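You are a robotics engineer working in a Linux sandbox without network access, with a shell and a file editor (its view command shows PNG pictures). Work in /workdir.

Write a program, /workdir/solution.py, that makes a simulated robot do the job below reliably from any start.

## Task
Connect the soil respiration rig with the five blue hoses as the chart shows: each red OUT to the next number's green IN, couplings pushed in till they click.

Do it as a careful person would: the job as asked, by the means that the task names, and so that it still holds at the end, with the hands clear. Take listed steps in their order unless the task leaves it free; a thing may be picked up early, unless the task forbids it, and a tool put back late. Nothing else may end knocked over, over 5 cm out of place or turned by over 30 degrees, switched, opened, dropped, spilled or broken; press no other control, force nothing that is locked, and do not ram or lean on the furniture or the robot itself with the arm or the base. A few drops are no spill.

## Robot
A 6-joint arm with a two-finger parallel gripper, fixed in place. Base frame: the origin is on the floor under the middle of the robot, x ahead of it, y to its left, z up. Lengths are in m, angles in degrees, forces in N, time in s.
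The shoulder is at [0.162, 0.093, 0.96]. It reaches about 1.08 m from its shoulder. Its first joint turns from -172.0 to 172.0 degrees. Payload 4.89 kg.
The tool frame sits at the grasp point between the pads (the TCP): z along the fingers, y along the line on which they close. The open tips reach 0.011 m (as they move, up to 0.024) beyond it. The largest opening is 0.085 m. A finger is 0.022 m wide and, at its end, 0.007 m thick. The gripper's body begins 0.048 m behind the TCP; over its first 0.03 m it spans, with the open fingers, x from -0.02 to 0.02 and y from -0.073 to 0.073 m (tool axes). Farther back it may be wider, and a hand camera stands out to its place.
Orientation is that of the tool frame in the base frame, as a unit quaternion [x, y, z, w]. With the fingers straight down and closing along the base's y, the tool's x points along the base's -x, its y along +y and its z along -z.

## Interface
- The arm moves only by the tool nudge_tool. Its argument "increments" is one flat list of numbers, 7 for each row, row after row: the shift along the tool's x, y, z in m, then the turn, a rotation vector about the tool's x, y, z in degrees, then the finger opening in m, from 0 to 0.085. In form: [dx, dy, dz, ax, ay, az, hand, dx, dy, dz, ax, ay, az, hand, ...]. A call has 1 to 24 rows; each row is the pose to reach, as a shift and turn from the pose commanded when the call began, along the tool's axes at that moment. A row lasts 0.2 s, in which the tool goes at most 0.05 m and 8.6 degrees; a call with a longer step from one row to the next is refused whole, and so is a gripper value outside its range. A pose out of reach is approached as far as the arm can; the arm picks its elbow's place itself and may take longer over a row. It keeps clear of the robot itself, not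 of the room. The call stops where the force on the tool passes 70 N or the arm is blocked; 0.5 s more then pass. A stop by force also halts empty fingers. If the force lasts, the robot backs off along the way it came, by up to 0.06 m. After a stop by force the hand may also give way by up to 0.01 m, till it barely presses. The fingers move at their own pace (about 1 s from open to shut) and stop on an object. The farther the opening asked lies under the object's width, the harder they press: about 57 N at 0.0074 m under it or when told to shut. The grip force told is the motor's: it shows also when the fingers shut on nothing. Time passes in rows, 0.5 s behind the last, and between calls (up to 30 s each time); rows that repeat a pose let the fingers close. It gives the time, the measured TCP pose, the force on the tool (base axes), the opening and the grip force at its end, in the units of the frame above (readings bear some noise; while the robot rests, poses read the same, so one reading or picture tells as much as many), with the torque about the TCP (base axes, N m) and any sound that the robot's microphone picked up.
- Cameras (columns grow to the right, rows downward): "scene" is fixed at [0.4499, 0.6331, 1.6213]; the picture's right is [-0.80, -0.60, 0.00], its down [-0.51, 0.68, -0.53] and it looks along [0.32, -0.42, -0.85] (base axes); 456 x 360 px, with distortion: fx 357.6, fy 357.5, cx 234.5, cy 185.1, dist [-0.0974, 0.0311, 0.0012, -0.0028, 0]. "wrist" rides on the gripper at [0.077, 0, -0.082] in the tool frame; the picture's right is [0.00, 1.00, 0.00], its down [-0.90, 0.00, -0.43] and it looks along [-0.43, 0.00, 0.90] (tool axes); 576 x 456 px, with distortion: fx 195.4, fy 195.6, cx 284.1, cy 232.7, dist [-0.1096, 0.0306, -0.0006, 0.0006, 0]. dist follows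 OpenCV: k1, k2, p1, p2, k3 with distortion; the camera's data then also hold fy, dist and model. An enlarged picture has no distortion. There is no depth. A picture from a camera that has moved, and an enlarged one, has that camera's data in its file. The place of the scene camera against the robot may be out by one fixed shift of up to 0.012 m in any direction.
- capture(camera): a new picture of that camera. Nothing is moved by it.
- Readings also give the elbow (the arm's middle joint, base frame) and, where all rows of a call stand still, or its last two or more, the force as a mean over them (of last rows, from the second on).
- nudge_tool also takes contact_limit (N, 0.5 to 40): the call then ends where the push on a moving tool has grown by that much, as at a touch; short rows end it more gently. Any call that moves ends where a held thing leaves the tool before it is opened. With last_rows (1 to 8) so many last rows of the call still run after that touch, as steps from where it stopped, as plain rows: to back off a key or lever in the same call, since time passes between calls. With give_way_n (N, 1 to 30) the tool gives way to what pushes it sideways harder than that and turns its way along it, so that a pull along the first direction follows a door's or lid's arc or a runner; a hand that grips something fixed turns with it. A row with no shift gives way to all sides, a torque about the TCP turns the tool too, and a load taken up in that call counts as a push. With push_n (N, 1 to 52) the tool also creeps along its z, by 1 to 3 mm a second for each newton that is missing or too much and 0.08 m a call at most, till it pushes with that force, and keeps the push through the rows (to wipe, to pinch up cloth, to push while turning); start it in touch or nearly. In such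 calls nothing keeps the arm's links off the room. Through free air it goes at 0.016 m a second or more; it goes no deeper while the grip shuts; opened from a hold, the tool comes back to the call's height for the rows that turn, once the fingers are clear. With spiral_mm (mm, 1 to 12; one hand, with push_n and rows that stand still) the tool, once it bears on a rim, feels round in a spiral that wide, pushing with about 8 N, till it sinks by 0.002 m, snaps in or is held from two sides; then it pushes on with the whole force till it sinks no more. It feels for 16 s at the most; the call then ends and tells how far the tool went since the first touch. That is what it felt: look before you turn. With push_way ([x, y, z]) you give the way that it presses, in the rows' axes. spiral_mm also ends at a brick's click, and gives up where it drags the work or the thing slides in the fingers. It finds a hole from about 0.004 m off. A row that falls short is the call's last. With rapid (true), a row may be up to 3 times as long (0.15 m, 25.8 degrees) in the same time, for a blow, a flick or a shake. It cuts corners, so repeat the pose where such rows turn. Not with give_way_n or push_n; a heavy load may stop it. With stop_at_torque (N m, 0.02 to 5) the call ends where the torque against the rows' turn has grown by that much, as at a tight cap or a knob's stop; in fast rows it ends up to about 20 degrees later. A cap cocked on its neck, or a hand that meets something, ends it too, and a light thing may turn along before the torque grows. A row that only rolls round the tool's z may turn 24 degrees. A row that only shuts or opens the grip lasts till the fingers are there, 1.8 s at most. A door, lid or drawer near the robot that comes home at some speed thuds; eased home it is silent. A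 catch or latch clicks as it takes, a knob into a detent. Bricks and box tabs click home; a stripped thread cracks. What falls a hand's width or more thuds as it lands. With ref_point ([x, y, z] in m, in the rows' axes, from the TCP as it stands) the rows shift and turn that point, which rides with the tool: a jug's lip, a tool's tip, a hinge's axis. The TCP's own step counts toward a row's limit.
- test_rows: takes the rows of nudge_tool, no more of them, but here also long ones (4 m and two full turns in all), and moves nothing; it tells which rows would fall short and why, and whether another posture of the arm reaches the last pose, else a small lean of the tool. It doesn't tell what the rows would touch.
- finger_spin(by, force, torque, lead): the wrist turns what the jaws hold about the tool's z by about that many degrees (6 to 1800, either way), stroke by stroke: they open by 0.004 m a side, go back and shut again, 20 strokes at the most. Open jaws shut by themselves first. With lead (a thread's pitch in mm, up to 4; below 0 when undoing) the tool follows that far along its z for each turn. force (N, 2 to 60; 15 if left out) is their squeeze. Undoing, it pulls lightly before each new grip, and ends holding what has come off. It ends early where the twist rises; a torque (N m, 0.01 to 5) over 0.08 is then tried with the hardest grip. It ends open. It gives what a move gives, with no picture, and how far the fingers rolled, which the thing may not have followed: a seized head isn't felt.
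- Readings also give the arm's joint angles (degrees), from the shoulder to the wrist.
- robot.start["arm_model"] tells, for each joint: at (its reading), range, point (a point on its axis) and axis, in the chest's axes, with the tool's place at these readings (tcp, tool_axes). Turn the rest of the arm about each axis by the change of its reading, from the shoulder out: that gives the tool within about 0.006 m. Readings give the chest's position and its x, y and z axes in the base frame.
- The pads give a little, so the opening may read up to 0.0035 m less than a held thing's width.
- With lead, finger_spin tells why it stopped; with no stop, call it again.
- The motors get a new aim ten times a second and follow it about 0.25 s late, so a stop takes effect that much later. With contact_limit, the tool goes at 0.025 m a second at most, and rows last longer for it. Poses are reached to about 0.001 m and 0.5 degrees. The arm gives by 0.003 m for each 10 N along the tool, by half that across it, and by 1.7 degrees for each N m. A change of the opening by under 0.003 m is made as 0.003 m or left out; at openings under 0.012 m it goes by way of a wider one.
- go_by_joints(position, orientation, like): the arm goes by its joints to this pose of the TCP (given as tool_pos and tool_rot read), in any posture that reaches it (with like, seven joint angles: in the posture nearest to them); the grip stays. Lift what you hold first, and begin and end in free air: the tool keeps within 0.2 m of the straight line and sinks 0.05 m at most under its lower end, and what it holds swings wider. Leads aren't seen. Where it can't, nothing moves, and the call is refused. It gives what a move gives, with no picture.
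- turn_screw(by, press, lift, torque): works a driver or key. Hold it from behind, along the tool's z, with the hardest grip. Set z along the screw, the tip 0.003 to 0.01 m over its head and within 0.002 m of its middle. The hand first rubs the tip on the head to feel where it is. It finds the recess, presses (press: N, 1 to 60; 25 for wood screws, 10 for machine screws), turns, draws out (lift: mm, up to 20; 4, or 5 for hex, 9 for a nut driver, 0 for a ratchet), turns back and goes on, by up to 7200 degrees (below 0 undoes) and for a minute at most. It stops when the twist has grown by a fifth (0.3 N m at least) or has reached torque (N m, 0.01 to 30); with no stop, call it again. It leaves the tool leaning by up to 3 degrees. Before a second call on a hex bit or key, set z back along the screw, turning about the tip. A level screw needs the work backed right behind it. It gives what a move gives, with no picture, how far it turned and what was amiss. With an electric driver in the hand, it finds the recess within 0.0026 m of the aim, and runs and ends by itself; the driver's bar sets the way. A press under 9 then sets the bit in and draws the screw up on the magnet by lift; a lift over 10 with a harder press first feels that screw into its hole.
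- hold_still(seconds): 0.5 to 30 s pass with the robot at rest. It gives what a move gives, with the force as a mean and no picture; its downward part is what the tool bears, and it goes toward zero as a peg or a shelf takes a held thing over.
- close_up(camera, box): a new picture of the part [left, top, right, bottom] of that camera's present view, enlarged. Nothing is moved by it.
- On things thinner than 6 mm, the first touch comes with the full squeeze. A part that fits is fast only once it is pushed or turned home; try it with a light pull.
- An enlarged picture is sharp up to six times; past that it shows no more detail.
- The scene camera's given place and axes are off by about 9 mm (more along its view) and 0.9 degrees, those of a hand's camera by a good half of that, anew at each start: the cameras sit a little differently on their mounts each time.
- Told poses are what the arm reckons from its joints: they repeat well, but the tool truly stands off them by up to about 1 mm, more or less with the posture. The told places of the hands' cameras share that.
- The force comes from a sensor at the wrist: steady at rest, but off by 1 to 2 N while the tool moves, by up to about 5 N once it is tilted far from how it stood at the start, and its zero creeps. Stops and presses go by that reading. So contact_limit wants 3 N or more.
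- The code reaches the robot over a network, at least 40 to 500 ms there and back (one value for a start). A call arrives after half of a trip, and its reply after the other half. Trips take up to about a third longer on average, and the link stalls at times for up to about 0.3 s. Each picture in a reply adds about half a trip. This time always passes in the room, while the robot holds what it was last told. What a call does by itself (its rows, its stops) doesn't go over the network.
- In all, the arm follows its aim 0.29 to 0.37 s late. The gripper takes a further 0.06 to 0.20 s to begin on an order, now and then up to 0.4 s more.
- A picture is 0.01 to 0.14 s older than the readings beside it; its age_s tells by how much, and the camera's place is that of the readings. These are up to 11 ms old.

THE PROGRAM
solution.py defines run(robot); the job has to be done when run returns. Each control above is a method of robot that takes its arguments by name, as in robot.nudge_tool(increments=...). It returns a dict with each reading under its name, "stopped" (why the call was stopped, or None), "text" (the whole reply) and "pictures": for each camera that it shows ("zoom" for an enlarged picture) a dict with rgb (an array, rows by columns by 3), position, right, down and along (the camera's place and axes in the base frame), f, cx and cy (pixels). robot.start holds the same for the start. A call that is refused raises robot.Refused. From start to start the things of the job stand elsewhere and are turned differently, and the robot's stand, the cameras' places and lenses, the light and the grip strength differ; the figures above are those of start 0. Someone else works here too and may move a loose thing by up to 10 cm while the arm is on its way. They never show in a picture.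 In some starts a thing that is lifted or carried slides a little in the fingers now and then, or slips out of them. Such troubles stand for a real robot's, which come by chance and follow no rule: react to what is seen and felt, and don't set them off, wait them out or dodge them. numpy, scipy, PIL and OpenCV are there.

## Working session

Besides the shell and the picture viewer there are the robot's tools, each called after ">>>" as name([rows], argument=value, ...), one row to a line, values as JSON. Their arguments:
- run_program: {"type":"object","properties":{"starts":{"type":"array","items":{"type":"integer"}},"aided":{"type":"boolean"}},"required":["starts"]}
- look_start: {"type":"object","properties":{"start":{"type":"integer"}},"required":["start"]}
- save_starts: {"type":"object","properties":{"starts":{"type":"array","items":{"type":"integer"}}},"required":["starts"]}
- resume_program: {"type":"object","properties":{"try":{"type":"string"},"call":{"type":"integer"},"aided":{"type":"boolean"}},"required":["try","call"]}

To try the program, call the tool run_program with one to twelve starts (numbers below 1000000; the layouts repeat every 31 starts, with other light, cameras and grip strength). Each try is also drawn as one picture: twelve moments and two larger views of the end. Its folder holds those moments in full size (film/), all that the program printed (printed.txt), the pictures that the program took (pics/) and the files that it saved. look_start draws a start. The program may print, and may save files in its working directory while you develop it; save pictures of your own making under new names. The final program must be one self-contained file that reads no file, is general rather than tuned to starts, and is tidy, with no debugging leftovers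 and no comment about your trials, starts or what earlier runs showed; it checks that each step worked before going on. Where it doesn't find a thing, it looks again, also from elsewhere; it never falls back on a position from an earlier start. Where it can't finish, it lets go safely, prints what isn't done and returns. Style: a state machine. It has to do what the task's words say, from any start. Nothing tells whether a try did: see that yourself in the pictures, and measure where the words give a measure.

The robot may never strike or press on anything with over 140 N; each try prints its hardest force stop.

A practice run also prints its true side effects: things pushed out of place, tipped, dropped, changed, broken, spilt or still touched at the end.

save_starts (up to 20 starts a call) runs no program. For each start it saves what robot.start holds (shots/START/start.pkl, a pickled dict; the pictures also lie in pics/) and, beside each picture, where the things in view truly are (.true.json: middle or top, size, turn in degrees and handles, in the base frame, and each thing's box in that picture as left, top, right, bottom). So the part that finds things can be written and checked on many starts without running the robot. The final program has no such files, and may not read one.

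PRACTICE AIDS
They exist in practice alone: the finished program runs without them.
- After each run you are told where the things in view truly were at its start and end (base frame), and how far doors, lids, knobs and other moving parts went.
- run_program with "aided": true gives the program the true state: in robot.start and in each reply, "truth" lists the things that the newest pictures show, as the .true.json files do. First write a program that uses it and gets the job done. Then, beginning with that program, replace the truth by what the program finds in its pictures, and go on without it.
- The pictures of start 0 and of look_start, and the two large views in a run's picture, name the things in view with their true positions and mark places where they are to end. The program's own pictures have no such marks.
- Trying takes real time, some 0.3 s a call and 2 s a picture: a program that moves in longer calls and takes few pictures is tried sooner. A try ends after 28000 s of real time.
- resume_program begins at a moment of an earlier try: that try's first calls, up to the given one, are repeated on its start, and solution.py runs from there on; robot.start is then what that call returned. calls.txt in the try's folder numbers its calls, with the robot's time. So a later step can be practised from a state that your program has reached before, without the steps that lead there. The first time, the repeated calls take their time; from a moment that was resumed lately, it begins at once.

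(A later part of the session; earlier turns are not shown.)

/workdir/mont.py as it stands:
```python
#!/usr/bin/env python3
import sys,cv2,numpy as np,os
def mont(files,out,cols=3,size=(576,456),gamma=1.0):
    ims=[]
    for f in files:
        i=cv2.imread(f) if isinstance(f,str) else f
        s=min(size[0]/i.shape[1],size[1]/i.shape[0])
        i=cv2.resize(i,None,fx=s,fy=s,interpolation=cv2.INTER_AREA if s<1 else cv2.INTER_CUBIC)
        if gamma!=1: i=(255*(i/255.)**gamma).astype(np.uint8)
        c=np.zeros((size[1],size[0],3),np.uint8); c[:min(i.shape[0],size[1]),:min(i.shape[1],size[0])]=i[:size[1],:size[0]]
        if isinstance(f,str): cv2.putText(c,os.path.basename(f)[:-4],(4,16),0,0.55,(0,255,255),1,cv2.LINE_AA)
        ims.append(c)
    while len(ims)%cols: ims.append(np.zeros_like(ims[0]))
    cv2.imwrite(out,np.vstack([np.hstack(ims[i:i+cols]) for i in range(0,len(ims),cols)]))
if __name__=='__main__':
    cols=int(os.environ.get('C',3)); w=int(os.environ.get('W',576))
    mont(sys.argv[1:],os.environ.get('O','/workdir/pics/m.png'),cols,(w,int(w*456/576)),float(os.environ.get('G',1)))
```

View /workdir/pics/m.png

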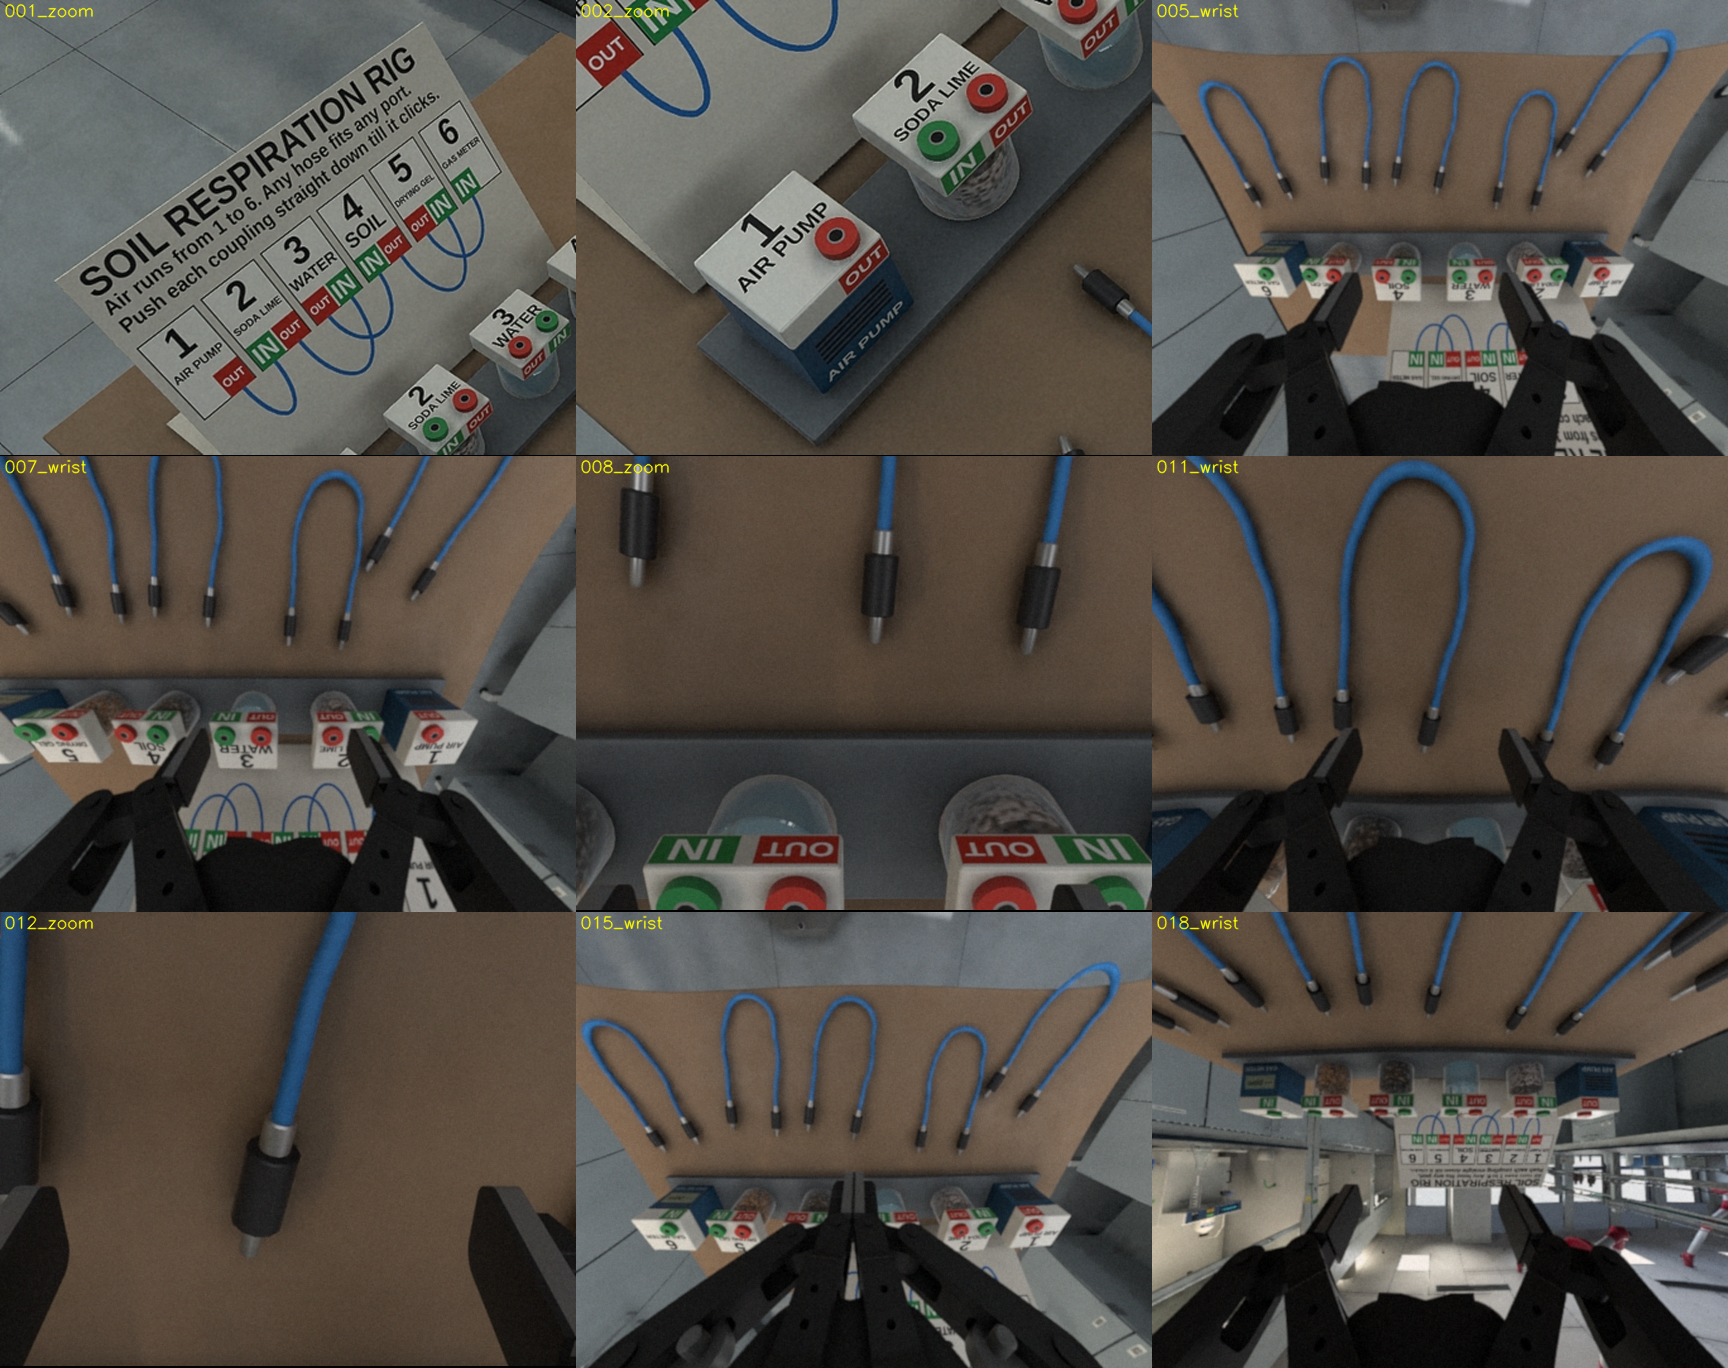

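```bash
cd /workdir; cat > /tmp/a.py <<'E'
import pickle, numpy as np, cv2, json
for s in range(20):
    d=pickle.load(open(f'shots/{s}/start.pkl','rb'))
    T={}
    for c in ('scene','wrist'):
        for t in json.load(open(f'shots/{s}/pics/000_{c}.true.json'))['things']: T[(t['name'],tuple(t['centre']))]=t
    print(s,'sh',d['arm_model']['point'][1],d['chest position'],d['joint angles'], d['tool_pos'])
    print('   ',[(t['centre'],t['yaw'],t['tilt']) for t in T.values() if t['name']=='hose coupling'])
    print('   ',[{k:v for k,v in t.items() if k!='box'} for t in T.values() if t['name'] not in('hose coupling','air hose')])
ims=[]
for s in range(8,20):
    d=pickle.load(open(f'shots/{s}/start.pkl','rb'))
    ims.append(d['pictures']['scene']['rgb'])
m=np.vstack([np.hstack(ims[i*4:i*4+4]) for i in range(1,3)])
cv2.imwrite('pics/m.png',m[...,::-1])
E
python3 /tmp/a.py
```

```text
0 sh [0.162, 0.093, 0.0] [-0.0001, 0.0001, 0.96] [-47.6, 3.8, 0.0, 97.4, 101.2, 90.0, -47.7] [0.5045, -0.2888, 1.0658]
    [([0.75, 0.478, 0.748], -116.0, 90), ([0.719, 0.413, 0.748], -116.0, 90), ([0.814, 0.383, 0.748], -94.0, 90), ([0.809, 0.312, 0.748], -94.0, 90), ([0.784, 0.208, 0.748], -102.0, 90), ([0.769, 0.138, 0.748], -102.0, 90), ([0.775, 0.085, 0.748], -98.0, 90), ([0.765, 0.014, 0.748], -98.0, 90), ([0.789, -0.067, 0.748], -78.0, 90), ([0.804, -0.138, 0.748], -78.0, 90)]
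    []
1 sh [-0.0206, 0.112, 0.0] [-0.0002, -0.0001, 0.96] [35.7, -3.5, 0.0, 100.1, 96.6, 90.0, 35.7] [0.3582, 0.3793, 1.0968]
    [([0.691, 0.418, 0.748], -55.0, 90), ([0.732, 0.359, 0.748], -55.0, 89), ([0.803, 0.3, 0.748], -112.0, 90), ([0.78, 0.238, 0.748], -109.0, 90), ([0.781, 0.132, 0.748], -80.0, 90), ([0.794, 0.061, 0.748], -80.0, 90), ([0.726, 0.013, 0.748], -84.0, 90), ([0.734, -0.058, 0.748], -84.0, 90), ([0.758, -0.17, 0.748], -107.0, 90), ([0.737, -0.239, 0.748], -107.0, 90)]
    []
2 sh [-0.0087, 0.1197, 0.0] [0.0002, -0.0002, 0.9601] [29.9, 10.6, 0.0, 80.9, 91.5, 90.0, 29.9] [0.4877, 0.3999, 1.1259]
    [([0.644, 0.481, 0.748], -91.0, 90), ([0.644, 0.409, 0.748], -91.0, 90), ([0.678, 0.314, 0.748], -87.0, 90), ([0.682, 0.242, 0.748], -87.0, 90), ([0.647, 0.179, 0.748], -100.0, 90), ([0.634, 0.108, 0.748], -100.0, 90), ([0.647, 0.02, 0.748], -85.0, 90), ([0.652, -0.052, 0.749], -86.0, 95), ([0.564, 0.014, 0.749], -94.0, 87), ([0.562, -0.058, 0.748], -95.0, 90)]
    []
3 sh [-0.0097, 0.1191, 0.0] [0.0001, -0.0001, 0.9599] [30.4, -6.8, 0.0, 105.1, 98.4, 90.0, 30.4] [0.3703, 0.3371, 1.0835]
    [([0.633, 0.49, 0.748], -87.0, 90), ([0.637, 0.418, 0.748], -87.0, 90), ([0.639, 0.296, 0.748], -99.0, 90), ([0.628, 0.225, 0.748], -99.0, 90), ([0.621, 0.157, 0.748], -76.0, 90), ([0.634, 0.09, 0.748], -74.0, 91), ([0.645, -0.001, 0.749], -124.0, 86), ([0.626, -0.047, 0.748], -114.0, 90), ([0.661, -0.112, 0.748], -88.0, 90), ([0.663, -0.184, 0.748], -88.0, 90)]
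    []
4 sh [0.0471, 0.1374, 0.0] [-0.0, -0.0001, 0.9601] [5.4, 4.1, 0.0, 104.0, 108.2, 89.9, 5.4] [0.5484, 0.1809, 1.0203]
    [([0.582, 0.488, 0.748], -57.0, 90), ([0.62, 0.427, 0.748], -57.0, 90), ([0.643, 0.356, 0.748], -56.0, 90), ([0.684, 0.296, 0.748], -56.0, 90), ([0.717, 0.227, 0.748], -79.0, 90), ([0.731, 0.156, 0.748], -79.0, 90), ([0.704, 0.093, 0.748], -89.0, 90), ([0.705, 0.021, 0.748], -89.0, 90), ([0.676, -0.036, 0.748], -90.0, 90), ([0.676, -0.108, 0.748], -90.0, 90)]
    [{'name': 'soil respiration rig', 'centre': [0.83, 0.2, 0.793], 'size': [0.71, 0.1, 0.107], 'yaw': -90.0, 'tilt': 0, 'foot_top_z': [0.74, 0.847]}]
5 sh [0.0467, 0.1374, 0.0] [-0.0001, 0.0002, 0.96] [5.5, -0.7, 0.0, 94.4, 93.6, 90.0, 5.6] [0.5305, 0.18, 1.1179]
    [([0.713, 0.588, 0.748], -72.0, 90), ([0.736, 0.52, 0.748], -72.0, 90), ([0.67, 0.397, 0.749], -87.0, 87), ([0.673, 0.317, 0.748], -92.0, 90), ([0.747, 0.439, 0.748], -86.0, 90), ([0.753, 0.367, 0.748], -86.0, 90), ([0.757, 0.181, 0.748], -102.0, 90), ([0.742, 0.111, 0.748], -102.0, 90), ([0.689, 0.05, 0.748], -89.0, 90), ([0.691, -0.022, 0.748], -89.0, 90)]
    []
6 sh [-0.0428, 0.092, 0.0] [-0.0, 0.0001, 0.9601] [48.2, -5.6, 0.0, 113.7, 108.2, 90.0, 48.1] [0.2479, 0.4107, 1.0194]
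    [([0.687, 0.654, 0.748], -115.0, 90), ([0.658, 0.588, 0.748], -114.0, 90), ([0.67, 0.469, 0.748], -66.0, 90), ([0.7, 0.403, 0.748], -66.0, 90), ([0.693, 0.294, 0.748], -75.0, 90), ([0.709, 0.234, 0.748], -69.0, 90), ([0.676, 0.1, 0.749], 131.0, 85), ([0.683, 0.075, 0.749], 84.0, 97), ([0.73, 0.013, 0.748], -108.0, 90), ([0.707, -0.056, 0.748], -108.0, 90)]
    []
7 sh [-0.0072, 0.1205, 0.0] [-0.0, -0.0002, 0.96] [29.2, -6.5, 0.0, 102.0, 95.5, 90.0, 29.2] [0.3809, 0.3324, 1.1027]
    [([0.738, 0.572, 0.748], -109.0, 90), ([0.715, 0.504, 0.748], -109.0, 90), ([0.734, 0.39, 0.748], -97.0, 90), ([0.726, 0.319, 0.748], -96.0, 90), ([0.704, 0.2, 0.748], -83.0, 90), ([0.714, 0.128, 0.748], -82.0, 90), ([0.653, 0.051, 0.749], -133.0, 87), ([0.638, 0.018, 0.748], -116.0, 90), ([0.687, -0.073, 0.748], -76.0, 90), ([0.705, -0.143, 0.748], -76.0, 90)]
    []
8 sh [-0.0572, 0.0728, 0.0] [-0.0, 0.0001, 0.96] [58.2, 15.5, 0.0, 90.7, 106.3, 90.0, 58.2] [0.2574, 0.5721, 1.0177]
    [([0.67, 0.622, 0.748], -101.0, 90), ([0.656, 0.551, 0.748], -101.0, 90), ([0.659, 0.435, 0.748], -120.0, 90), ([0.623, 0.373, 0.748], -120.0, 90), ([0.697, 0.375, 0.748], -89.0, 90), ([0.698, 0.303, 0.749], -88.0, 93), ([0.68, 0.211, 0.748], -76.0, 90), ([0.698, 0.141, 0.748], -76.0, 90), ([0.609, 0.058, 0.748], -67.0, 90), ([0.638, -0.008, 0.748], -67.0, 90)]
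    []
9 sh [0.0252, 0.1335, 0.0] [-0.0001, -0.0, 0.96] [14.6, 11.1, 0.0, 92.1, 103.2, 90.2, 14.5] [0.5714, 0.2709, 1.0457]
    [([0.751, 0.438, 0.748], -108.0, 90), ([0.729, 0.37, 0.748], -108.0, 90), ([0.821, 0.268, 0.748], -82.0, 90), ([0.831, 0.197, 0.748], -82.0, 90), ([0.807, 0.15, 0.748], -82.0, 90), ([0.818, 0.079, 0.748], -82.0, 90), ([0.812, 0.007, 0.748], -100.0, 90), ([0.8, -0.064, 0.748], -100.0, 90), ([0.781, -0.116, 0.748], -113.0, 90), ([0.753, -0.182, 0.748], -113.0, 90)]
    []
10 sh [0.0675, 0.1378, 0.0] [-0.0001, -0.0, 0.96] [-3.1, 0.7, 0.0, 104.5, 105.2, 90.0, -3.1] [0.5502, 0.1073, 1.0405]
    [([0.665, 0.58, 0.748], -87.0, 90), ([0.668, 0.508, 0.748], -87.0, 90), ([0.686, 0.398, 0.748], -90.0, 90), ([0.686, 0.326, 0.748], -90.0, 90), ([0.652, 0.203, 0.748], -122.0, 90), ([0.614, 0.142, 0.748], -122.0, 90), ([0.682, 0.112, 0.748], -96.0, 90), ([0.674, 0.04, 0.748], -96.0, 90), ([0.592, -0.055, 0.748], -75.0, 90), ([0.611, -0.125, 0.748], -75.0, 90)]
    [{'name': 'soil respiration rig', 'centre': [0.78, 0.2, 0.793], 'size': [0.71, 0.1, 0.107], 'yaw': -90.0, 'tilt': 0, 'foot_top_z': [0.74, 0.847]}]
11 sh [0.0544, 0.1379, 0.0] [0.0001, 0.0, 0.9598] [2.3, 1.7, 0.0, 106.6, 108.3, 89.8, 2.4] [0.5386, 0.1542, 1.0197]
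    [([0.679, 0.491, 0.748], -121.0, 90), ([0.642, 0.43, 0.748], -121.0, 90), ([0.656, 0.361, 0.748], -90.0, 90), ([0.656, 0.289, 0.748], -90.0, 90), ([0.656, 0.221, 0.748], -77.0, 90), ([0.673, 0.151, 0.748], -77.0, 90), ([0.64, 0.11, 0.748], -92.0, 90), ([0.637, 0.038, 0.748], -92.0, 90), ([0.628, -0.034, 0.748], -89.0, 90), ([0.63, -0.106, 0.748], -88.0, 90)]
    [{'name': 'soil respiration rig', 'centre': [0.78, 0.2, 0.793], 'size': [0.71, 0.1, 0.107], 'yaw': -90.0, 'tilt': 0, 'foot_top_z': [0.74, 0.847]}]
12 sh [0.0259, 0.1337, 0.0] [0.0002, 0.0, 0.9602] [14.3, 8.2, 0.0, 86.1, 94.4, 90.0, 14.2] [0.5617, 0.2657, 1.1091]
    [([0.627, 0.496, 0.748], -121.0, 90), ([0.589, 0.434, 0.748], -121.0, 90), ([0.554, 0.278, 0.748], -76.0, 90), ([0.568, 0.211, 0.749], -75.0, 87), ([0.647, 0.218, 0.748], -96.0, 90), ([0.64, 0.147, 0.748], -96.0, 90), ([0.638, 0.091, 0.748], -115.0, 90), ([0.608, 0.026, 0.748], -115.0, 90), ([0.598, -0.041, 0.748], -110.0, 90), ([0.573, -0.109, 0.748], -110.0, 90)]
    [{'name': 'soil respiration rig', 'centre': [0.78, 0.2, 0.793], 'size': [0.71, 0.1, 0.107], 'yaw': -90.0, 'tilt': 0, 'foot_top_z': [0.74, 0.847]}]
13 sh [0.0762, 0.137, 0.0] [0.0001, 0.0, 0.96] [-6.8, 8.4, 0.0, 85.0, 93.4, 90.0, -6.7] [0.6252, 0.068, 1.1153]
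    [([0.791, 0.484, 0.748], -116.0, 90), ([0.76, 0.419, 0.748], -116.0, 90), ([0.763, 0.301, 0.748], -87.0, 90), ([0.768, 0.27, 0.749], -70.0, 87), ([0.795, 0.154, 0.748], -127.0, 90), ([0.752, 0.097, 0.748], -127.0, 90), ([0.817, 0.019, 0.748], -115.0, 90), ([0.786, -0.047, 0.748], -115.0, 90), ([0.688, -0.084, 0.748], -60.0, 90), ([0.725, -0.146, 0.748], -60.0, 90)]
    []
14 sh [0.0725, 0.1374, 0.0] [0.0001, -0.0001, 0.96] [-5.2, 0.8, 0.0, 105.1, 105.7, 90.0, -5.1] [0.5524, 0.0897, 1.0357]
    [([0.63, 0.367, 0.748], -99.0, 90), ([0.618, 0.296, 0.748], -99.0, 90), ([0.633, 0.215, 0.748], -107.0, 90), ([0.612, 0.147, 0.748], -106.0, 89), ([0.691, 0.165, 0.748], -86.0, 90), ([0.695, 0.094, 0.748], -86.0, 90), ([0.714, 0.053, 0.748], -88.0, 90), ([0.717, -0.019, 0.748], -88.0, 90), ([0.629, -0.07, 0.748], -103.0, 90), ([0.613, -0.14, 0.748], -103.0, 90)]
    [{'name': 'soil respiration rig', 'centre': [0.83, 0.15, 0.793], 'size': [0.71, 0.1, 0.107], 'yaw': -90.0, 'tilt': 0, 'foot_top_z': [0.74, 0.847]}]
15 sh [-0.0344, 0.1007, 0.0] [0.0001, -0.0, 0.9601] [43.2, -1.7, 0.0, 102.5, 100.8, 90.0, 43.1] [0.3133, 0.421, 1.0696]
    [([0.765, 0.485, 0.748], -97.0, 90), ([0.756, 0.413, 0.748], -97.0, 90), ([0.768, 0.372, 0.748], -103.0, 90), ([0.752, 0.302, 0.748], -103.0, 90), ([0.771, 0.21, 0.748], -79.0, 90), ([0.785, 0.14, 0.748], -79.0, 90), ([0.764, 0.008, 0.748], -80.0, 90), ([0.777, -0.063, 0.748], -80.0, 90), ([0.676, -0.099, 0.748], -55.0, 90), ([0.718, -0.158, 0.748], -55.0, 90)]
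    []
16 sh [0.1013, 0.1317, 0.0] [-0.0002, 0.0, 0.96] [-17.4, 2.8, 0.0, 104.4, 107.2, 90.0, -17.4] [0.5728, -0.0202, 1.0268]
    [([0.699, 0.538, 0.748], -83.0, 90), ([0.707, 0.467, 0.748], -83.0, 90), ([0.693, 0.366, 0.748], -78.0, 90), ([0.709, 0.296, 0.748], -78.0, 90), ([0.681, 0.237, 0.748], -96.0, 90), ([0.673, 0.165, 0.748], -96.0, 90), ([0.694, 0.112, 0.748], -104.0, 90), ([0.677, 0.042, 0.748], -104.0, 90), ([0.723, -0.073, 0.748], -98.0, 90), ([0.713, -0.144, 0.748], -98.0, 90)]
    [{'name': 'soil respiration rig', 'centre': [0.83, 0.2, 0.793], 'size': [0.71, 0.1, 0.107], 'yaw': -90.0, 'tilt': 0, 'foot_top_z': [0.74, 0.847]}]
17 sh [0.1422, 0.1109, 0.0] [0.0, -0.0001, 0.96] [-36.5, 4.0, 0.0, 97.4, 101.4, 90.0, -36.6] [0.5524, -0.1984, 1.0647]
    [([0.729, 0.561, 0.748], -69.0, 90), ([0.747, 0.51, 0.748], -61.0, 90), ([0.798, 0.363, 0.748], -154.0, 89), ([0.737, 0.336, 0.748], -151.0, 90), ([0.781, 0.268, 0.748], -128.0, 90), ([0.737, 0.211, 0.748], -127.0, 90), ([0.748, 0.159, 0.748], -95.0, 90), ([0.741, 0.087, 0.748], -95.0, 90), ([0.643, 0.098, 0.748], -93.0, 88), ([0.64, 0.026, 0.748], -93.0, 90)]
    []
18 sh [-0.0261, 0.1078, 0.0] [0.0001, 0.0001, 0.96] [38.6, -8.8, 0.0, 110.1, 101.3, 90.0, 38.6] [0.3043, 0.3664, 1.0616]
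    [([0.754, 0.436, 0.748], -113.0, 90), ([0.726, 0.369, 0.748], -113.0, 90), ([0.783, 0.292, 0.748], -112.0, 90), ([0.756, 0.226, 0.748], -112.0, 90), ([0.836, 0.213, 0.748], -94.0, 90), ([0.831, 0.142, 0.748], -94.0, 90), ([0.732, 0.021, 0.748], -50.0, 90), ([0.778, -0.034, 0.748], -50.0, 90), ([0.785, -0.121, 0.748], -75.0, 90), ([0.804, -0.19, 0.748], -75.0, 90)]
    []
19 sh [0.0282, 0.1343, 0.0] [-0.0001, 0.0001, 0.96] [13.3, 7.6, 0.0, 98.5, 106.0, 90.1, 13.4] [0.5473, 0.2529, 1.0305]
    [([0.788, 0.445, 0.748], -124.0, 90), ([0.748, 0.385, 0.748], -124.0, 90), ([0.736, 0.275, 0.748], -80.0, 90), ([0.748, 0.204, 0.748], -80.0, 90), ([0.788, 0.132, 0.748], -96.0, 90), ([0.78, 0.061, 0.748], -96.0, 90), ([0.806, -0.016, 0.748], -88.0, 90), ([0.808, -0.088, 0.748], -88.0, 90), ([0.702, -0.038, 0.749], -91.0, 87), ([0.702, -0.113, 0.748], -93.0, 90)]
    []
```

View /workdir/pics/m.png

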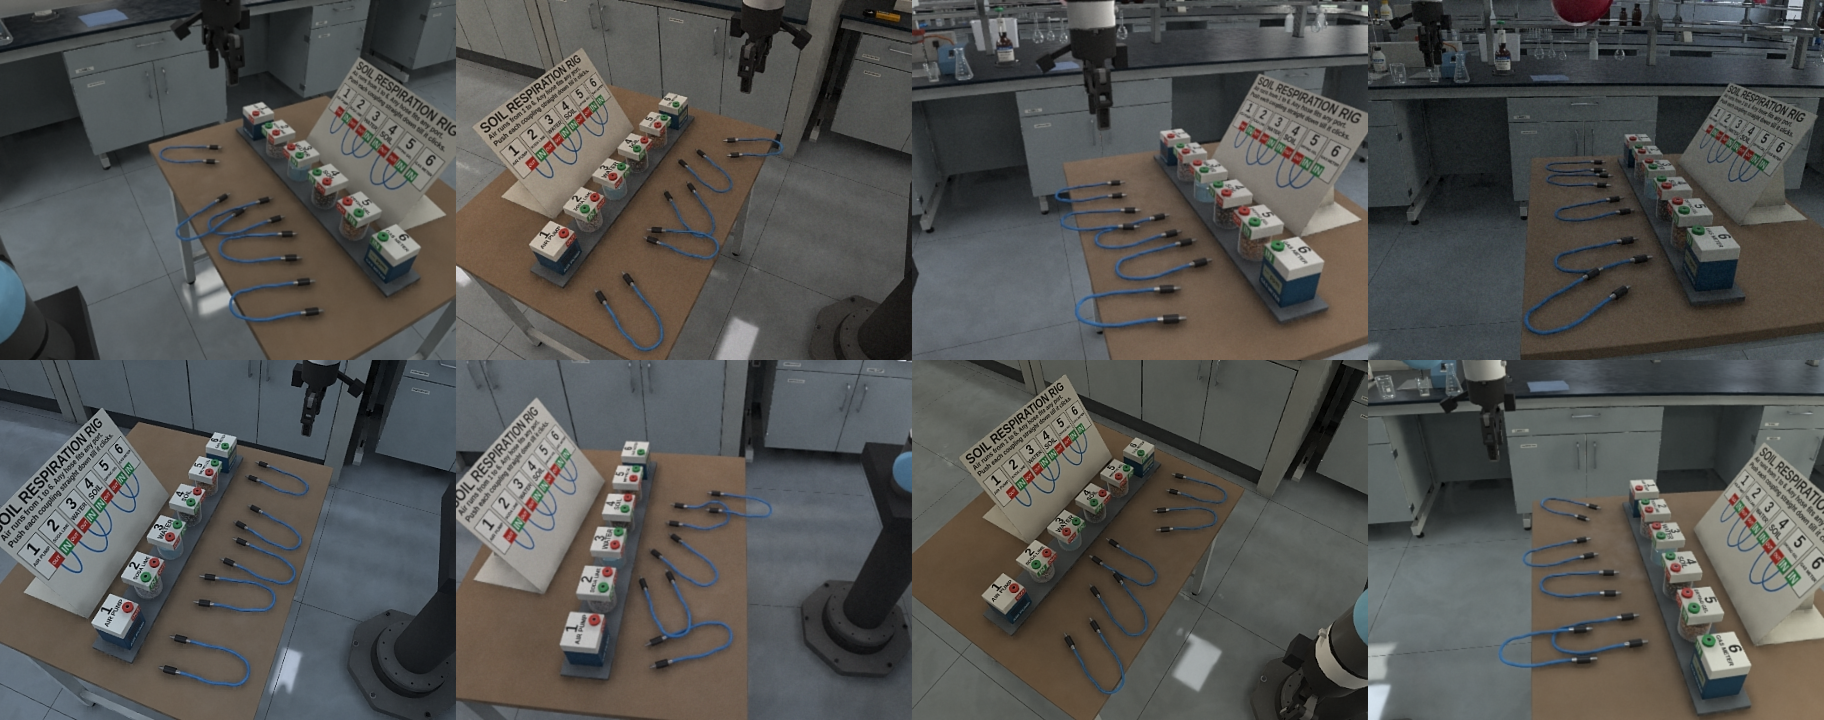

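```bash
cd /workdir; cat > lib0.py <<'E'
import numpy as np, time, pickle, cv2
from scipy.spatial.transform import Rotation as Rot
np.set_printoptions(precision=4,suppress=True,linewidth=200)
def rot(ax,deg): 
    ax=np.array(ax,float); return Rot.from_rotvec(ax/np.linalg.norm(ax)*np.radians(deg)).as_matrix()
X,Y,Z=np.eye(3)
R0=np.diag([-1.,1,-1])
class A:
    def __init__(s,robot): s.rb=robot; s.r=robot.start; s.g=s.r['finger_gap']; s.shots=[]
    @property
    def p(s): return np.array(s.r['tool_pos'])
    @property
    def R(s): return Rot.from_quat(s.r['tool_rot']).as_matrix()
    def move(s,p=None,R=None,g=None,step=0.04,ang=8,hold=0,**kw):
        p0,Rr=s.p,s.R
        p=p0 if p is None else np.array(p); R=Rr if R is None else R
        if g is not None: s.g=g
        d=Rr.T@(p-p0); w=Rot.from_matrix(Rr.T@R).as_rotvec(degrees=True)
        n=int(max(np.linalg.norm(d)/step,np.linalg.norm(w)/ang))+1
        if n+hold>24:
            s.move(p0+(p-p0)/2,Rr@Rot.from_rotvec(w/2,degrees=True).as_matrix(),step=step,ang=ang,**kw)
            return s.move(p,R,step=step,ang=ang,hold=hold,**kw)
        rows=[]
        for i in list(range(1,n+1))+[n]*hold: rows+=list(d*i/n)+list(w*i/n)+[s.g]
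        s.r=s.rb.nudge_tool(increments=[float(x) for x in rows],**kw); s.say()
    def say(s):
        r=s.r
        print(r['time_s'],r['tool_pos'],'F',r['contact_force'],'T',r['ft_torque'],'gap',r['finger_gap'],r['grasp_force'],'j',r['joint angles'],r['stopped'],{k:v for k,v in r.items() if k not in ('stopped','text','time_s','tool_pos','tool_rot','contact_force','ft_torque','finger_gap','grasp_force','joint angles','elbow',"joints allow a turn about the tool's z of",'chest position','chest axes','truth','pictures')})
    def grip(s,g): s.move(g=g)
    def pic(s,cam,box=None):
        r=s.rb.capture(camera=cam) if box is None else s.rb.close_up(camera=cam,box=[int(b) for b in box])
        s.truth=r.get('truth'); p=list(r['pictures'].values())[0]; p['tool']=(s.p,s.R); s.shots.append(p); return p
    def coup(s): 
        for t in s.truth:
            if t['name']=='hose coupling': print('    ',t['centre'],t['yaw'],t['tilt'],end='')
        print()
E
cat lib0.py - > solution.py <<'E'
def run(robot):
    a=A(robot)
    c=np.array([0.784,0.208,0.748]); yaw=-12
    R=rot(Z,yaw)@R0
    a.move([0.75,0.2,0.95],R,0.04)
    a.move(c+[0,0,0.06],R)
    a.move(c+[0,0,0.018],R,step=0.01)
    a.pic('wrist')
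    a.grip(0.0)
    a.pic('wrist'); a.pic('wrist',[190,230,380,380])
    B=[120,60,380,270]
    a.move(c+[-0.03,0,0.07],step=0.02); a.pic('scene',B); a.coup()
    a.move(c+[-0.05,0,0.15],step=0.02); a.pic('scene',B); a.coup()
    a.move(c+[-0.08,0,0.25],step=0.02); a.pic('scene',B); a.coup()
    a.move(c+[-0.08,0,0.25],rot(Y,45)@R); a.pic('scene',B); a.coup()
    a.move(c+[-0.08,0,0.25],rot(Y,75)@R); a.pic('scene',B); a.coup()
    a.move(c+[-0.08,0,0.15],rot(Y,75)@R); a.pic('scene',B); a.coup()
    a.pic('wrist')
E
```

```text
(no output)
```

>>> run_program(starts=[0], aided=true)

```text
start 0: the program ran to its end; ended at 24 s after 20 calls; force stops 0; side effects: tr hose2 a is still touched; picture: runs/003_start0/film.png
truly, at the start (base frame, m): air hose middle [0.645, 0.488, 0.744]; hose coupling middle [0.75, 0.478, 0.748], turned -116.0 degrees; hose coupling middle [0.719, 0.413, 0.748], turned -116.0 degrees; air hose middle [0.713, 0.354, 0.744]; hose coupling middle [0.814, 0.383, 0.748], turned -94.0 degrees; hose coupling middle [0.809, 0.312, 0.748], turned -94.0 degrees; air hose middle [0.68, 0.194, 0.744]; hose coupling middle [0.784, 0.208, 0.748], turned -102.0 degrees; hose coupling middle [0.769, 0.138, 0.748], turned -102.0 degrees; air hose middle [0.673, 0.064, 0.744]; hose coupling middle [0.775, 0.085, 0.748], turned -98.0 degrees; hose coupling middle [0.765, 0.014, 0.748], turned -98.0 degrees; air hose middle [0.7, -0.123, 0.744]; hose coupling middle [0.789, -0.067, 0.748], turned -78.0 degrees; hose coupling middle [0.804, -0.138, 0.748], turned -78.0 degrees
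truly, at the end (base frame, m): air hose middle [0.645, 0.488, 0.744]; hose coupling middle [0.75, 0.478, 0.748], turned -116.0 degrees; hose coupling middle [0.719, 0.413, 0.748], turned -116.0 degrees; air hose middle [0.713, 0.354, 0.744]; hose coupling middle [0.814, 0.383, 0.748], turned -94.0 degrees; hose coupling middle [0.809, 0.312, 0.748], turned -94.0 degrees; air hose middle [0.584, 0.198, 0.989]; hose coupling middle [0.689, 0.207, 0.983], turned -104.0 degrees; hose coupling middle [0.607, 0.176, 0.863], turned -143.0 degrees; air hose middle [0.673, 0.064, 0.744]; hose coupling middle [0.775, 0.085, 0.748], turned -98.0 degrees; hose coupling middle [0.765, 0.014, 0.748], turned -98.0 degrees; air hose middle [0.7, -0.123, 0.744]; hose coupling middle [0.789, -0.067, 0.748], turned -78.0 degrees; hose coupling middle [0.804, -0.138, 0.748], turned -78.0 degrees; soil respiration rig middle [0.93, 0.2, 0.793], turned -90.0 degrees
.809, 0.312, 0.748] -94.0 90     [0.734, 0.208, 0.88] -102.0 90     [0.716, 0.147, 0.752] -126.0 68     [0.775, 0.085, 0.748] -98.0 90     [0.765, 0.014, 0.748] -98.0 90     [0.789, -0.067, 0.748] -78.0 90     [0.804, -0.138, 0.748] -78.0 90
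17.4 [0.7041, 0.207, 0.9985] F [-0.1, 0.8, -0.6] T [-0.11, -0.03, -0.01] gap 0.016 56.9 j [6.4, 25.8, 0.0, 79.2, 104.9, 90.1, 18.4] None {}
     [0.75, 0.478, 0.748] -116.0 90     [0.719, 0.413, 0.748] -116.0 90     [0.814, 0.383, 0.748] -94.0 90     [0.809, 0.312, 0.748] -94.0 90     [0.704, 0.206, 0.98] -102.0 90     [0.632, 0.166, 0.766] -178.0 33     [0.775, 0.085, 0.748] -98.0 90     [0.765, 0.014, 0.748] -98.0 90     [0.789, -0.067, 0.748] -78.0 90     [0.804, -0.138, 0.748] -78.0 90
20.0 [0.704, 0.2082, 0.9976] F [0.7, -1.3, -1.7] T [0.21, 0.25, -0.1] gap 0.0156 57.0 j [5.1, 62.2, 0.0, 15.9, 33.2, 86.3, 15.4] None {}
     [0.75, 0.478, 0.748] -116.0 90     [0.719, 0.413, 0.748] -116.0 90     [0.814, 0.383, 0.748] -94.0 90     [0.809, 0.312, 0.748] -94.0 90     [0.692, 0.207, 0.986] -104.0 47     [0.597, 0.185, 0.854] -149.0 19     [0.775, 0.085, 0.748] -98.0 90     [0.765, 0.014, 0.748] -98.0 90     [0.789, -0.067, 0.748] -78.0 90     [0.804, -0.138, 0.748] -78.0 90
21.6 [0.7033, 0.2075, 0.9973] F [1.2, -0.5, -1.4] T [0.13, 0.26, -0.03] gap 0.0156 57.0 j [5.1, 68.7, 0.0, 3.5, 24.8, 86.2, 15.2] None {'out of reach, approached as far as the arm can': 'row 1 (row 1: joint 3 at its end (1 is at the shoulder); short by 0.001 m and 5.0 degrees)'}
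     [0.75, 0.478, 0.748] -116.0 90     [0.719, 0.413, 0.748] -116.0 90     [0.814, 0.383, 0.748] -94.0 90     [0.809, 0.312, 0.748] -94.0 90     [0.69, 0.207, 0.986] -104.0 45     [0.606, 0.176, 0.862] -144.0 21     [0.775, 0.085, 0.748] -98.0 90     [0.765, 0.014, 0.748] -98.0 90     [0.789, -0.067, 0.748] -78.0 90     [0.804, -0.138, 0.748] -78.0 90
23.2 [0.7017, 0.2075, 0.9938] F [1.5, -0.3, -1.2] T [0.11, 0.28, 0.01] gap 0.0156 56.6 j [5.0, 70.0, 0.0, 1.6, 23.3, 86.1, 15.0] None {'out of reach, approached as far as the arm can': 'row 1 (row 1: joint 3 at its end (1 is at the shoulder); short by 0.021 m and 6.0 degrees)'}
     [0.75, 0.478, 0.748] -116.0 90     [0.719, 0.413, 0.748] -116.0 90     [0.814, 0.383, 0.748] -94.0 90     [0.809, 0.312, 0.748] -94.0 90     [0.689, 0.207, 0.983] -104.0 44     [0.607, 0.176, 0.863] -143.0 21     [0.775, 0.085, 0.748] -98.0 90     [0.765, 0.014, 0.748] -98.0 90     [0.789, -0.067, 0.748] -78.0 90     [0.804, -0.138, 0.748] -78.0 90
```

```bash
cd /workdir; cd runs/003*; cat printed.txt | cut -c1-420; cd pics; python3 /workdir/mont.py $(ls *.png | tail -n +4)
```

```text
3.8 [0.7493, 0.2008, 0.9502] F [0.4, 0.4, -0.7] T [-0.06, 0.05, -0.01] gap 0.041 0.0 j [5.5, 33.3, 0.0, 75.1, 108.4, 90.2, 17.5] None {}
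5.5 [0.7843, 0.2079, 0.8077] F [0.5, 0.3, 0.4] T [-0.04, 0.06, 0.0] gap 0.041 0.0 j [5.8, 46.2, 0.0, 75.3, 121.5, 89.9, 17.7] None {}
7.5 [0.784, 0.208, 0.7659] F [-0.1, -0.1, -0.3] T [0.0, -0.01, 0.01] gap 0.041 0.0 j [5.7, 49.4, 0.0, 76.4, 125.8, 89.9, 17.7] None {}
9.8 [0.784, 0.2081, 0.7659] F [0.0, 0.0, -0.4] T [0.01, 0.01, 0.0] gap 0.016 56.3 j [5.7, 49.4, 0.0, 76.4, 125.8, 89.9, 17.7] None {'mean force': [0.02, 0.09, -0.08]}
12.5 [0.7544, 0.2082, 0.8181] F [1.1, -0.3, -1.2] T [0.04, 0.13, -0.02] gap 0.016 57.1 j [6.0, 42.0, 0.0, 81.4, 123.5, 89.9, 18.0] None {}
     [0.75, 0.478, 0.748] -116.0 90     [0.719, 0.413, 0.748] -116.0 90     [0.814, 0.383, 0.748] -94.0 90     [0.809, 0.312, 0.748] -94.0 90     [0.754, 0.208, 0.8] -102.0 90     [0.757, 0.139, 0.748] -99.0 90     [0.775, 0.085, 0.748] -98.0 90     [0.765, 0.014, 0.748] -98.0 90     [0.789, -0.067, 0.748] -78.0 90     [0.804, -0.138, 0.748] -78.0 90
14.8 [0.7337, 0.2086, 0.8982] F [0.3, 0.3, -0.6] T [-0.05, 0.01, 0.0] gap 0.016 56.4 j [6.3, 34.4, 0.0, 81.2, 115.5, 90.1, 18.3] None {}
     [0.75, 0.478, 0.748] -116.0 90     [0.719, 0.413, 0.748] -116.0 90     [0.814, 0.383, 0.748] -94.0 90     [0.809, 0.312, 0.748] -94.0 90     [0.734, 0.208, 0.88] -102.0 90     [0.716, 0.147, 0.752] -126.0 68     [0.775, 0.085, 0.748] -98.0 90     [0.765, 0.014, 0.748] -98.0 90     [0.789, -0.067, 0.748] -78.0 90     [0.804, -0.138, 0.748] -78.0 90
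17.4 [0.7041, 0.207, 0.9985] F [-0.1, 0.8, -0.6] T [-0.11, -0.03, -0.01] gap 0.016 56.9 j [6.4, 25.8, 0.0, 79.2, 104.9, 90.1, 18.4] None {}
     [0.75, 0.478, 0.748] -116.0 90     [0.719, 0.413, 0.748] -116.0 90     [0.814, 0.383, 0.748] -94.0 90     [0.809, 0.312, 0.748] -94.0 90     [0.704, 0.206, 0.98] -102.0 90     [0.632, 0.166, 0.766] -178.0 33     [0.775, 0.085, 0.748] -98.0 90     [0.765, 0.014, 0.748] -98.0 90     [0.789, -0.067, 0.748] -78.0 90     [0.804, -0.138, 0.748] -78.0 90
20.0 [0.704, 0.2082, 0.9976] F [0.7, -1.3, -1.7] T [0.21, 0.25, -0.1] gap 0.0156 57.0 j [5.1, 62.2, 0.0, 15.9, 33.2, 86.3, 15.4] None {}
     [0.75, 0.478, 0.748] -116.0 90     [0.719, 0.413, 0.748] -116.0 90     [0.814, 0.383, 0.748] -94.0 90     [0.809, 0.312, 0.748] -94.0 90     [0.692, 0.207, 0.986] -104.0 47     [0.597, 0.185, 0.854] -149.0 19     [0.775, 0.085, 0.748] -98.0 90     [0.765, 0.014, 0.748] -98.0 90     [0.789, -0.067, 0.748] -78.0 90     [0.804, -0.138, 0.748] -78.0 90
21.6 [0.7033, 0.2075, 0.9973] F [1.2, -0.5, -1.4] T [0.13, 0.26, -0.03] gap 0.0156 57.0 j [5.1, 68.7, 0.0, 3.5, 24.8, 86.2, 15.2] None {'out of reach, approached as far as the arm can': 'row 1 (row 1: joint 3 at its end (1 is at the shoulder); short by 0.001 m and 5.0 degrees)'}
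     [0.75, 0.478, 0.748] -116.0 90     [0.719, 0.413, 0.748] -116.0 90     [0.814, 0.383, 0.748] -94.0 90     [0.809, 0.312, 0.748] -94.0 90     [0.69, 0.207, 0.986] -104.0 45     [0.606, 0.176, 0.862] -144.0 21     [0.775, 0.085, 0.748] -98.0 90     [0.765, 0.014, 0.748] -98.0 90     [0.789, -0.067, 0.748] -78.0 90     [0.804, -0.138, 0.748] -78.0 90
23.2 [0.7017, 0.2075, 0.9938] F [1.5, -0.3, -1.2] T [0.11, 0.28, 0.01] gap 0.0156 56.6 j [5.0, 70.0, 0.0, 1.6, 23.3, 86.1, 15.0] None {'out of reach, approached as far as the arm can': 'row 1 (row 1: joint 3 at its end (1 is at the shoulder); short by 0.021 m and 6.0 degrees)'}
     [0.75, 0.478, 0.748] -116.0 90     [0.719, 0.413, 0.748] -116.0 90     [0.814, 0.383, 0.748] -94.0 90     [0.809, 0.312, 0.748] -94.0 90     [0.689, 0.207, 0.983] -104.0 44     [0.607, 0.176, 0.863] -143.0 21     [0.775, 0.085, 0.748] -98.0 90     [0.765, 0.014, 0.748] -98.0 90     [0.789, -0.067, 0.748] -78.0 90     [0.804, -0.138, 0.748] -78.0 90
```

View /workdir/pics/m.png

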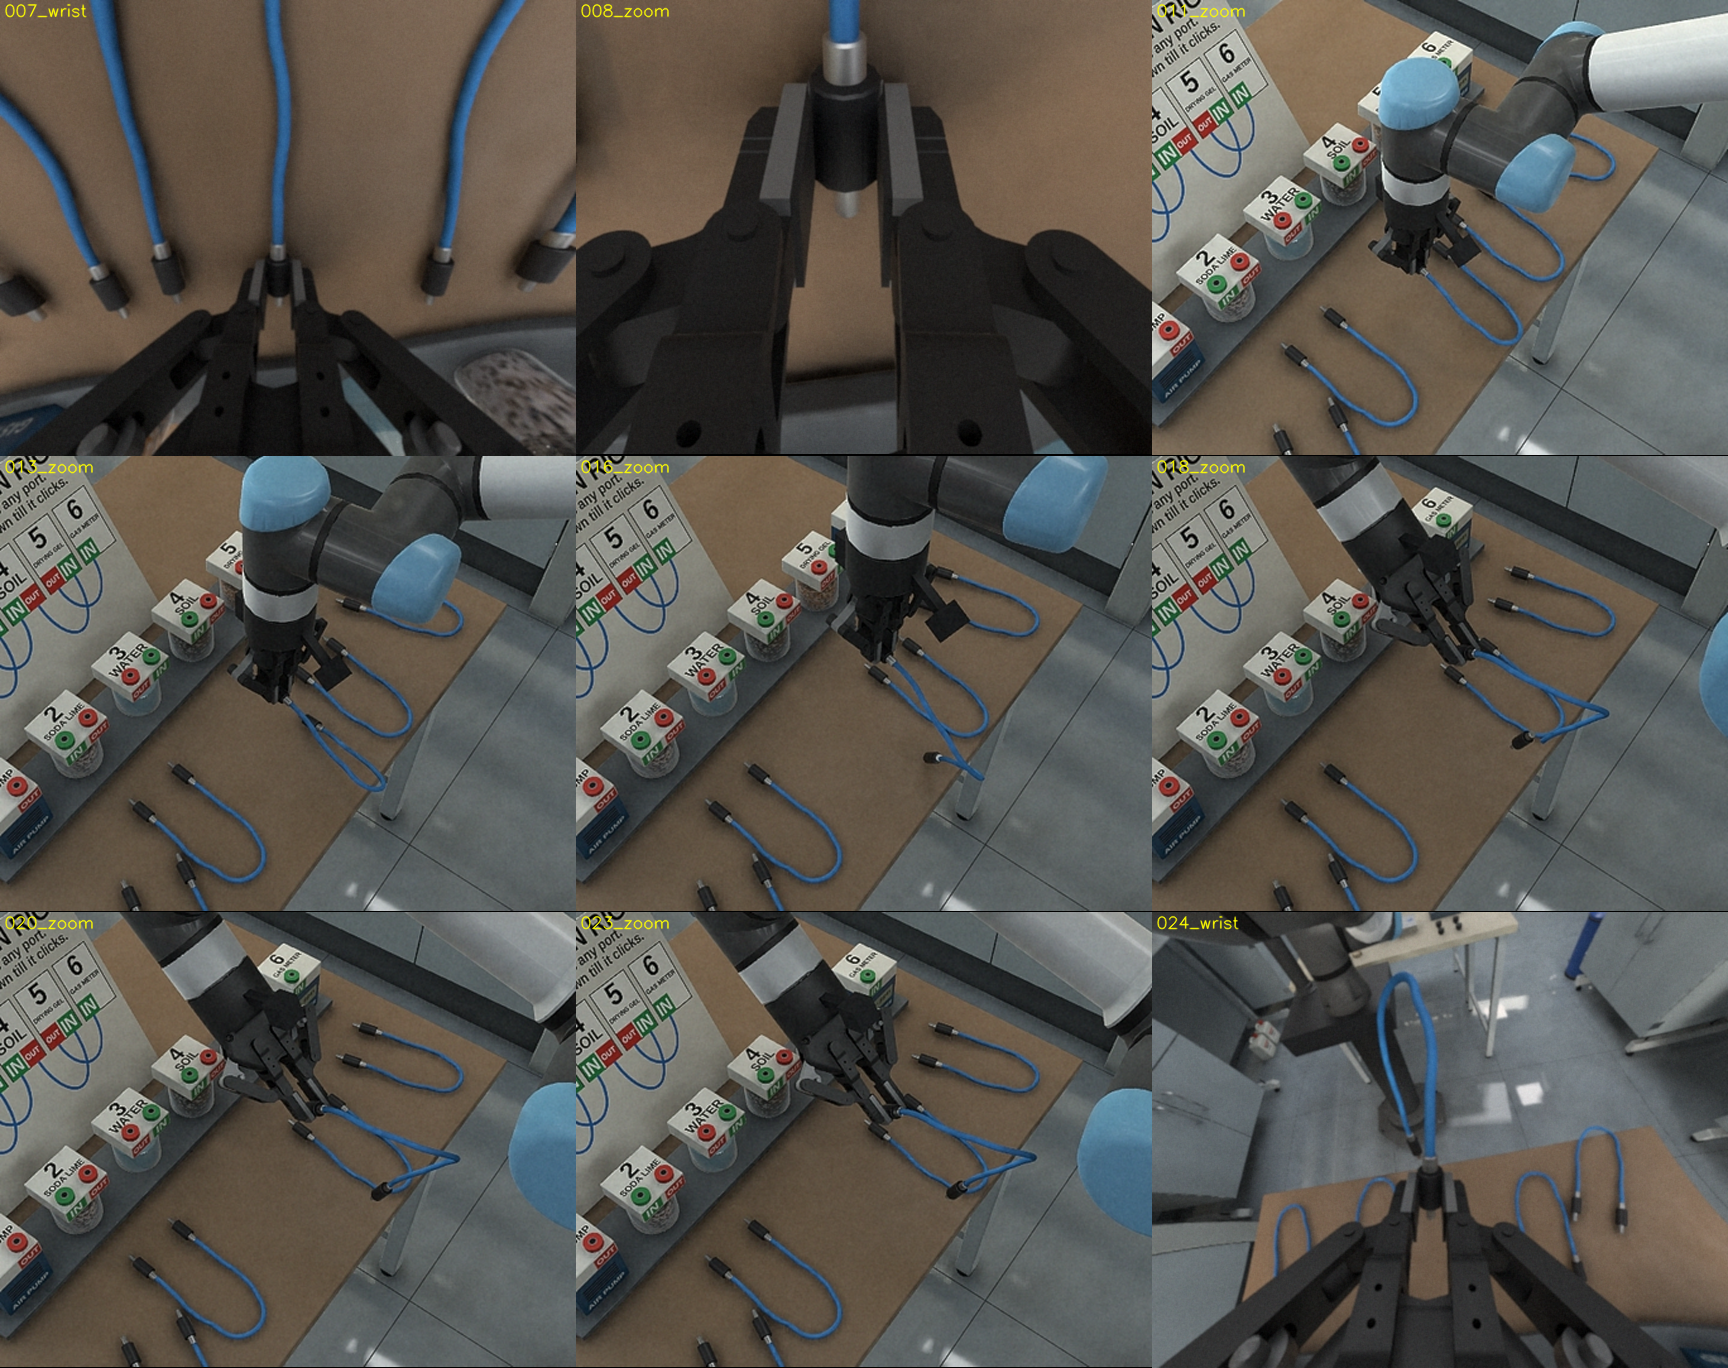

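```bash
cd /workdir; cat >> lib0.py <<'E'
def proj(p,P):
    d=np.atleast_2d(P)-p['position']; x=d@p['right']/(d@p['along']); y=d@p['down']/(d@p['along'])
    if 'dist' in p:
        k1,k2,p1,p2,_=p['dist']; r2=x*x+y*y; k=1+k1*r2+k2*r2*r2
        x,y=x*k+2*p1*x*y+p2*(r2+2*x*x), y*k+p1*(r2+2*y*y)+2*p2*x*y
    return np.stack([p['f']*x+p['cx'],p.get('fy',p['f'])*y+p['cy']],-1)
def sbox(a,P,size):
    c=a.rb.start['pictures']['scene']; u=proj(c,P)[0]; h=size*c['f']/np.linalg.norm(P-c['position'])/2
    return [max(0,u[0]-h*1.27),max(0,u[1]-h),min(456,u[0]+h*1.27),min(360,u[1]+h)]
def frame(axis,belly,al):
    axis=np.array(axis,float); belly=np.array(belly,float); c,s=np.cos(np.radians(al)),np.sin(np.radians(al))
    z=c*axis+s*belly; x=s*axis-c*belly
    return np.stack([x,np.cross(z,x),z],1)
E
cat lib0.py - > solution.py <<'E'
def run(robot):
    a=A(robot)
    sc=robot.start['pictures']['scene']
    P=np.array([0.6,0.1,0.9])
    v=P-sc['position']; yaw=np.degrees(np.arctan2(v[1],v[0]))
    a.move(P+[0,0,0.1],R0,0.03)
    a.move(P,rot(Z,yaw-90)@R0,0.016)
    a.pic('scene',sbox(a,P+[0,0,0.06],0.25))
    a.move(P,rot(Z,yaw)@R0,0.03)
    a.pic('scene',sbox(a,P+[0,0,0.06],0.25))
    a.pic('scene',sbox(a,P+[0,0,0.0],0.12))
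    for k,(p,R) in enumerate([([0.78,0.05,1.0],R0),([0.78,0.35,1.0],R0),([0.72,0.2,1.0],rot(Y,-30)@R0),([0.74,0.2,1.0],rot(Z,80)@R0),([0.74,0.2,1.0],R0),([0.74,0.2,1.0],rot(Z,-80)@R0)]):
        a.move(p,R,0.085); w=a.pic('wrist')
        for y in (0.05,0.35):
            u=proj(w,np.array([0.765,y,0.847]))[0]
            b=[max(0,u[0]-130),max(0,u[1]-100),min(576,u[0]+130),min(456,u[1]+100)]
            if b[2]-b[0]>100 and b[3]-b[1]>100: a.pic('wrist',b)
    pickle.dump(a.shots,open('shots.pkl','wb'))
E
```

```text
(no output)
```

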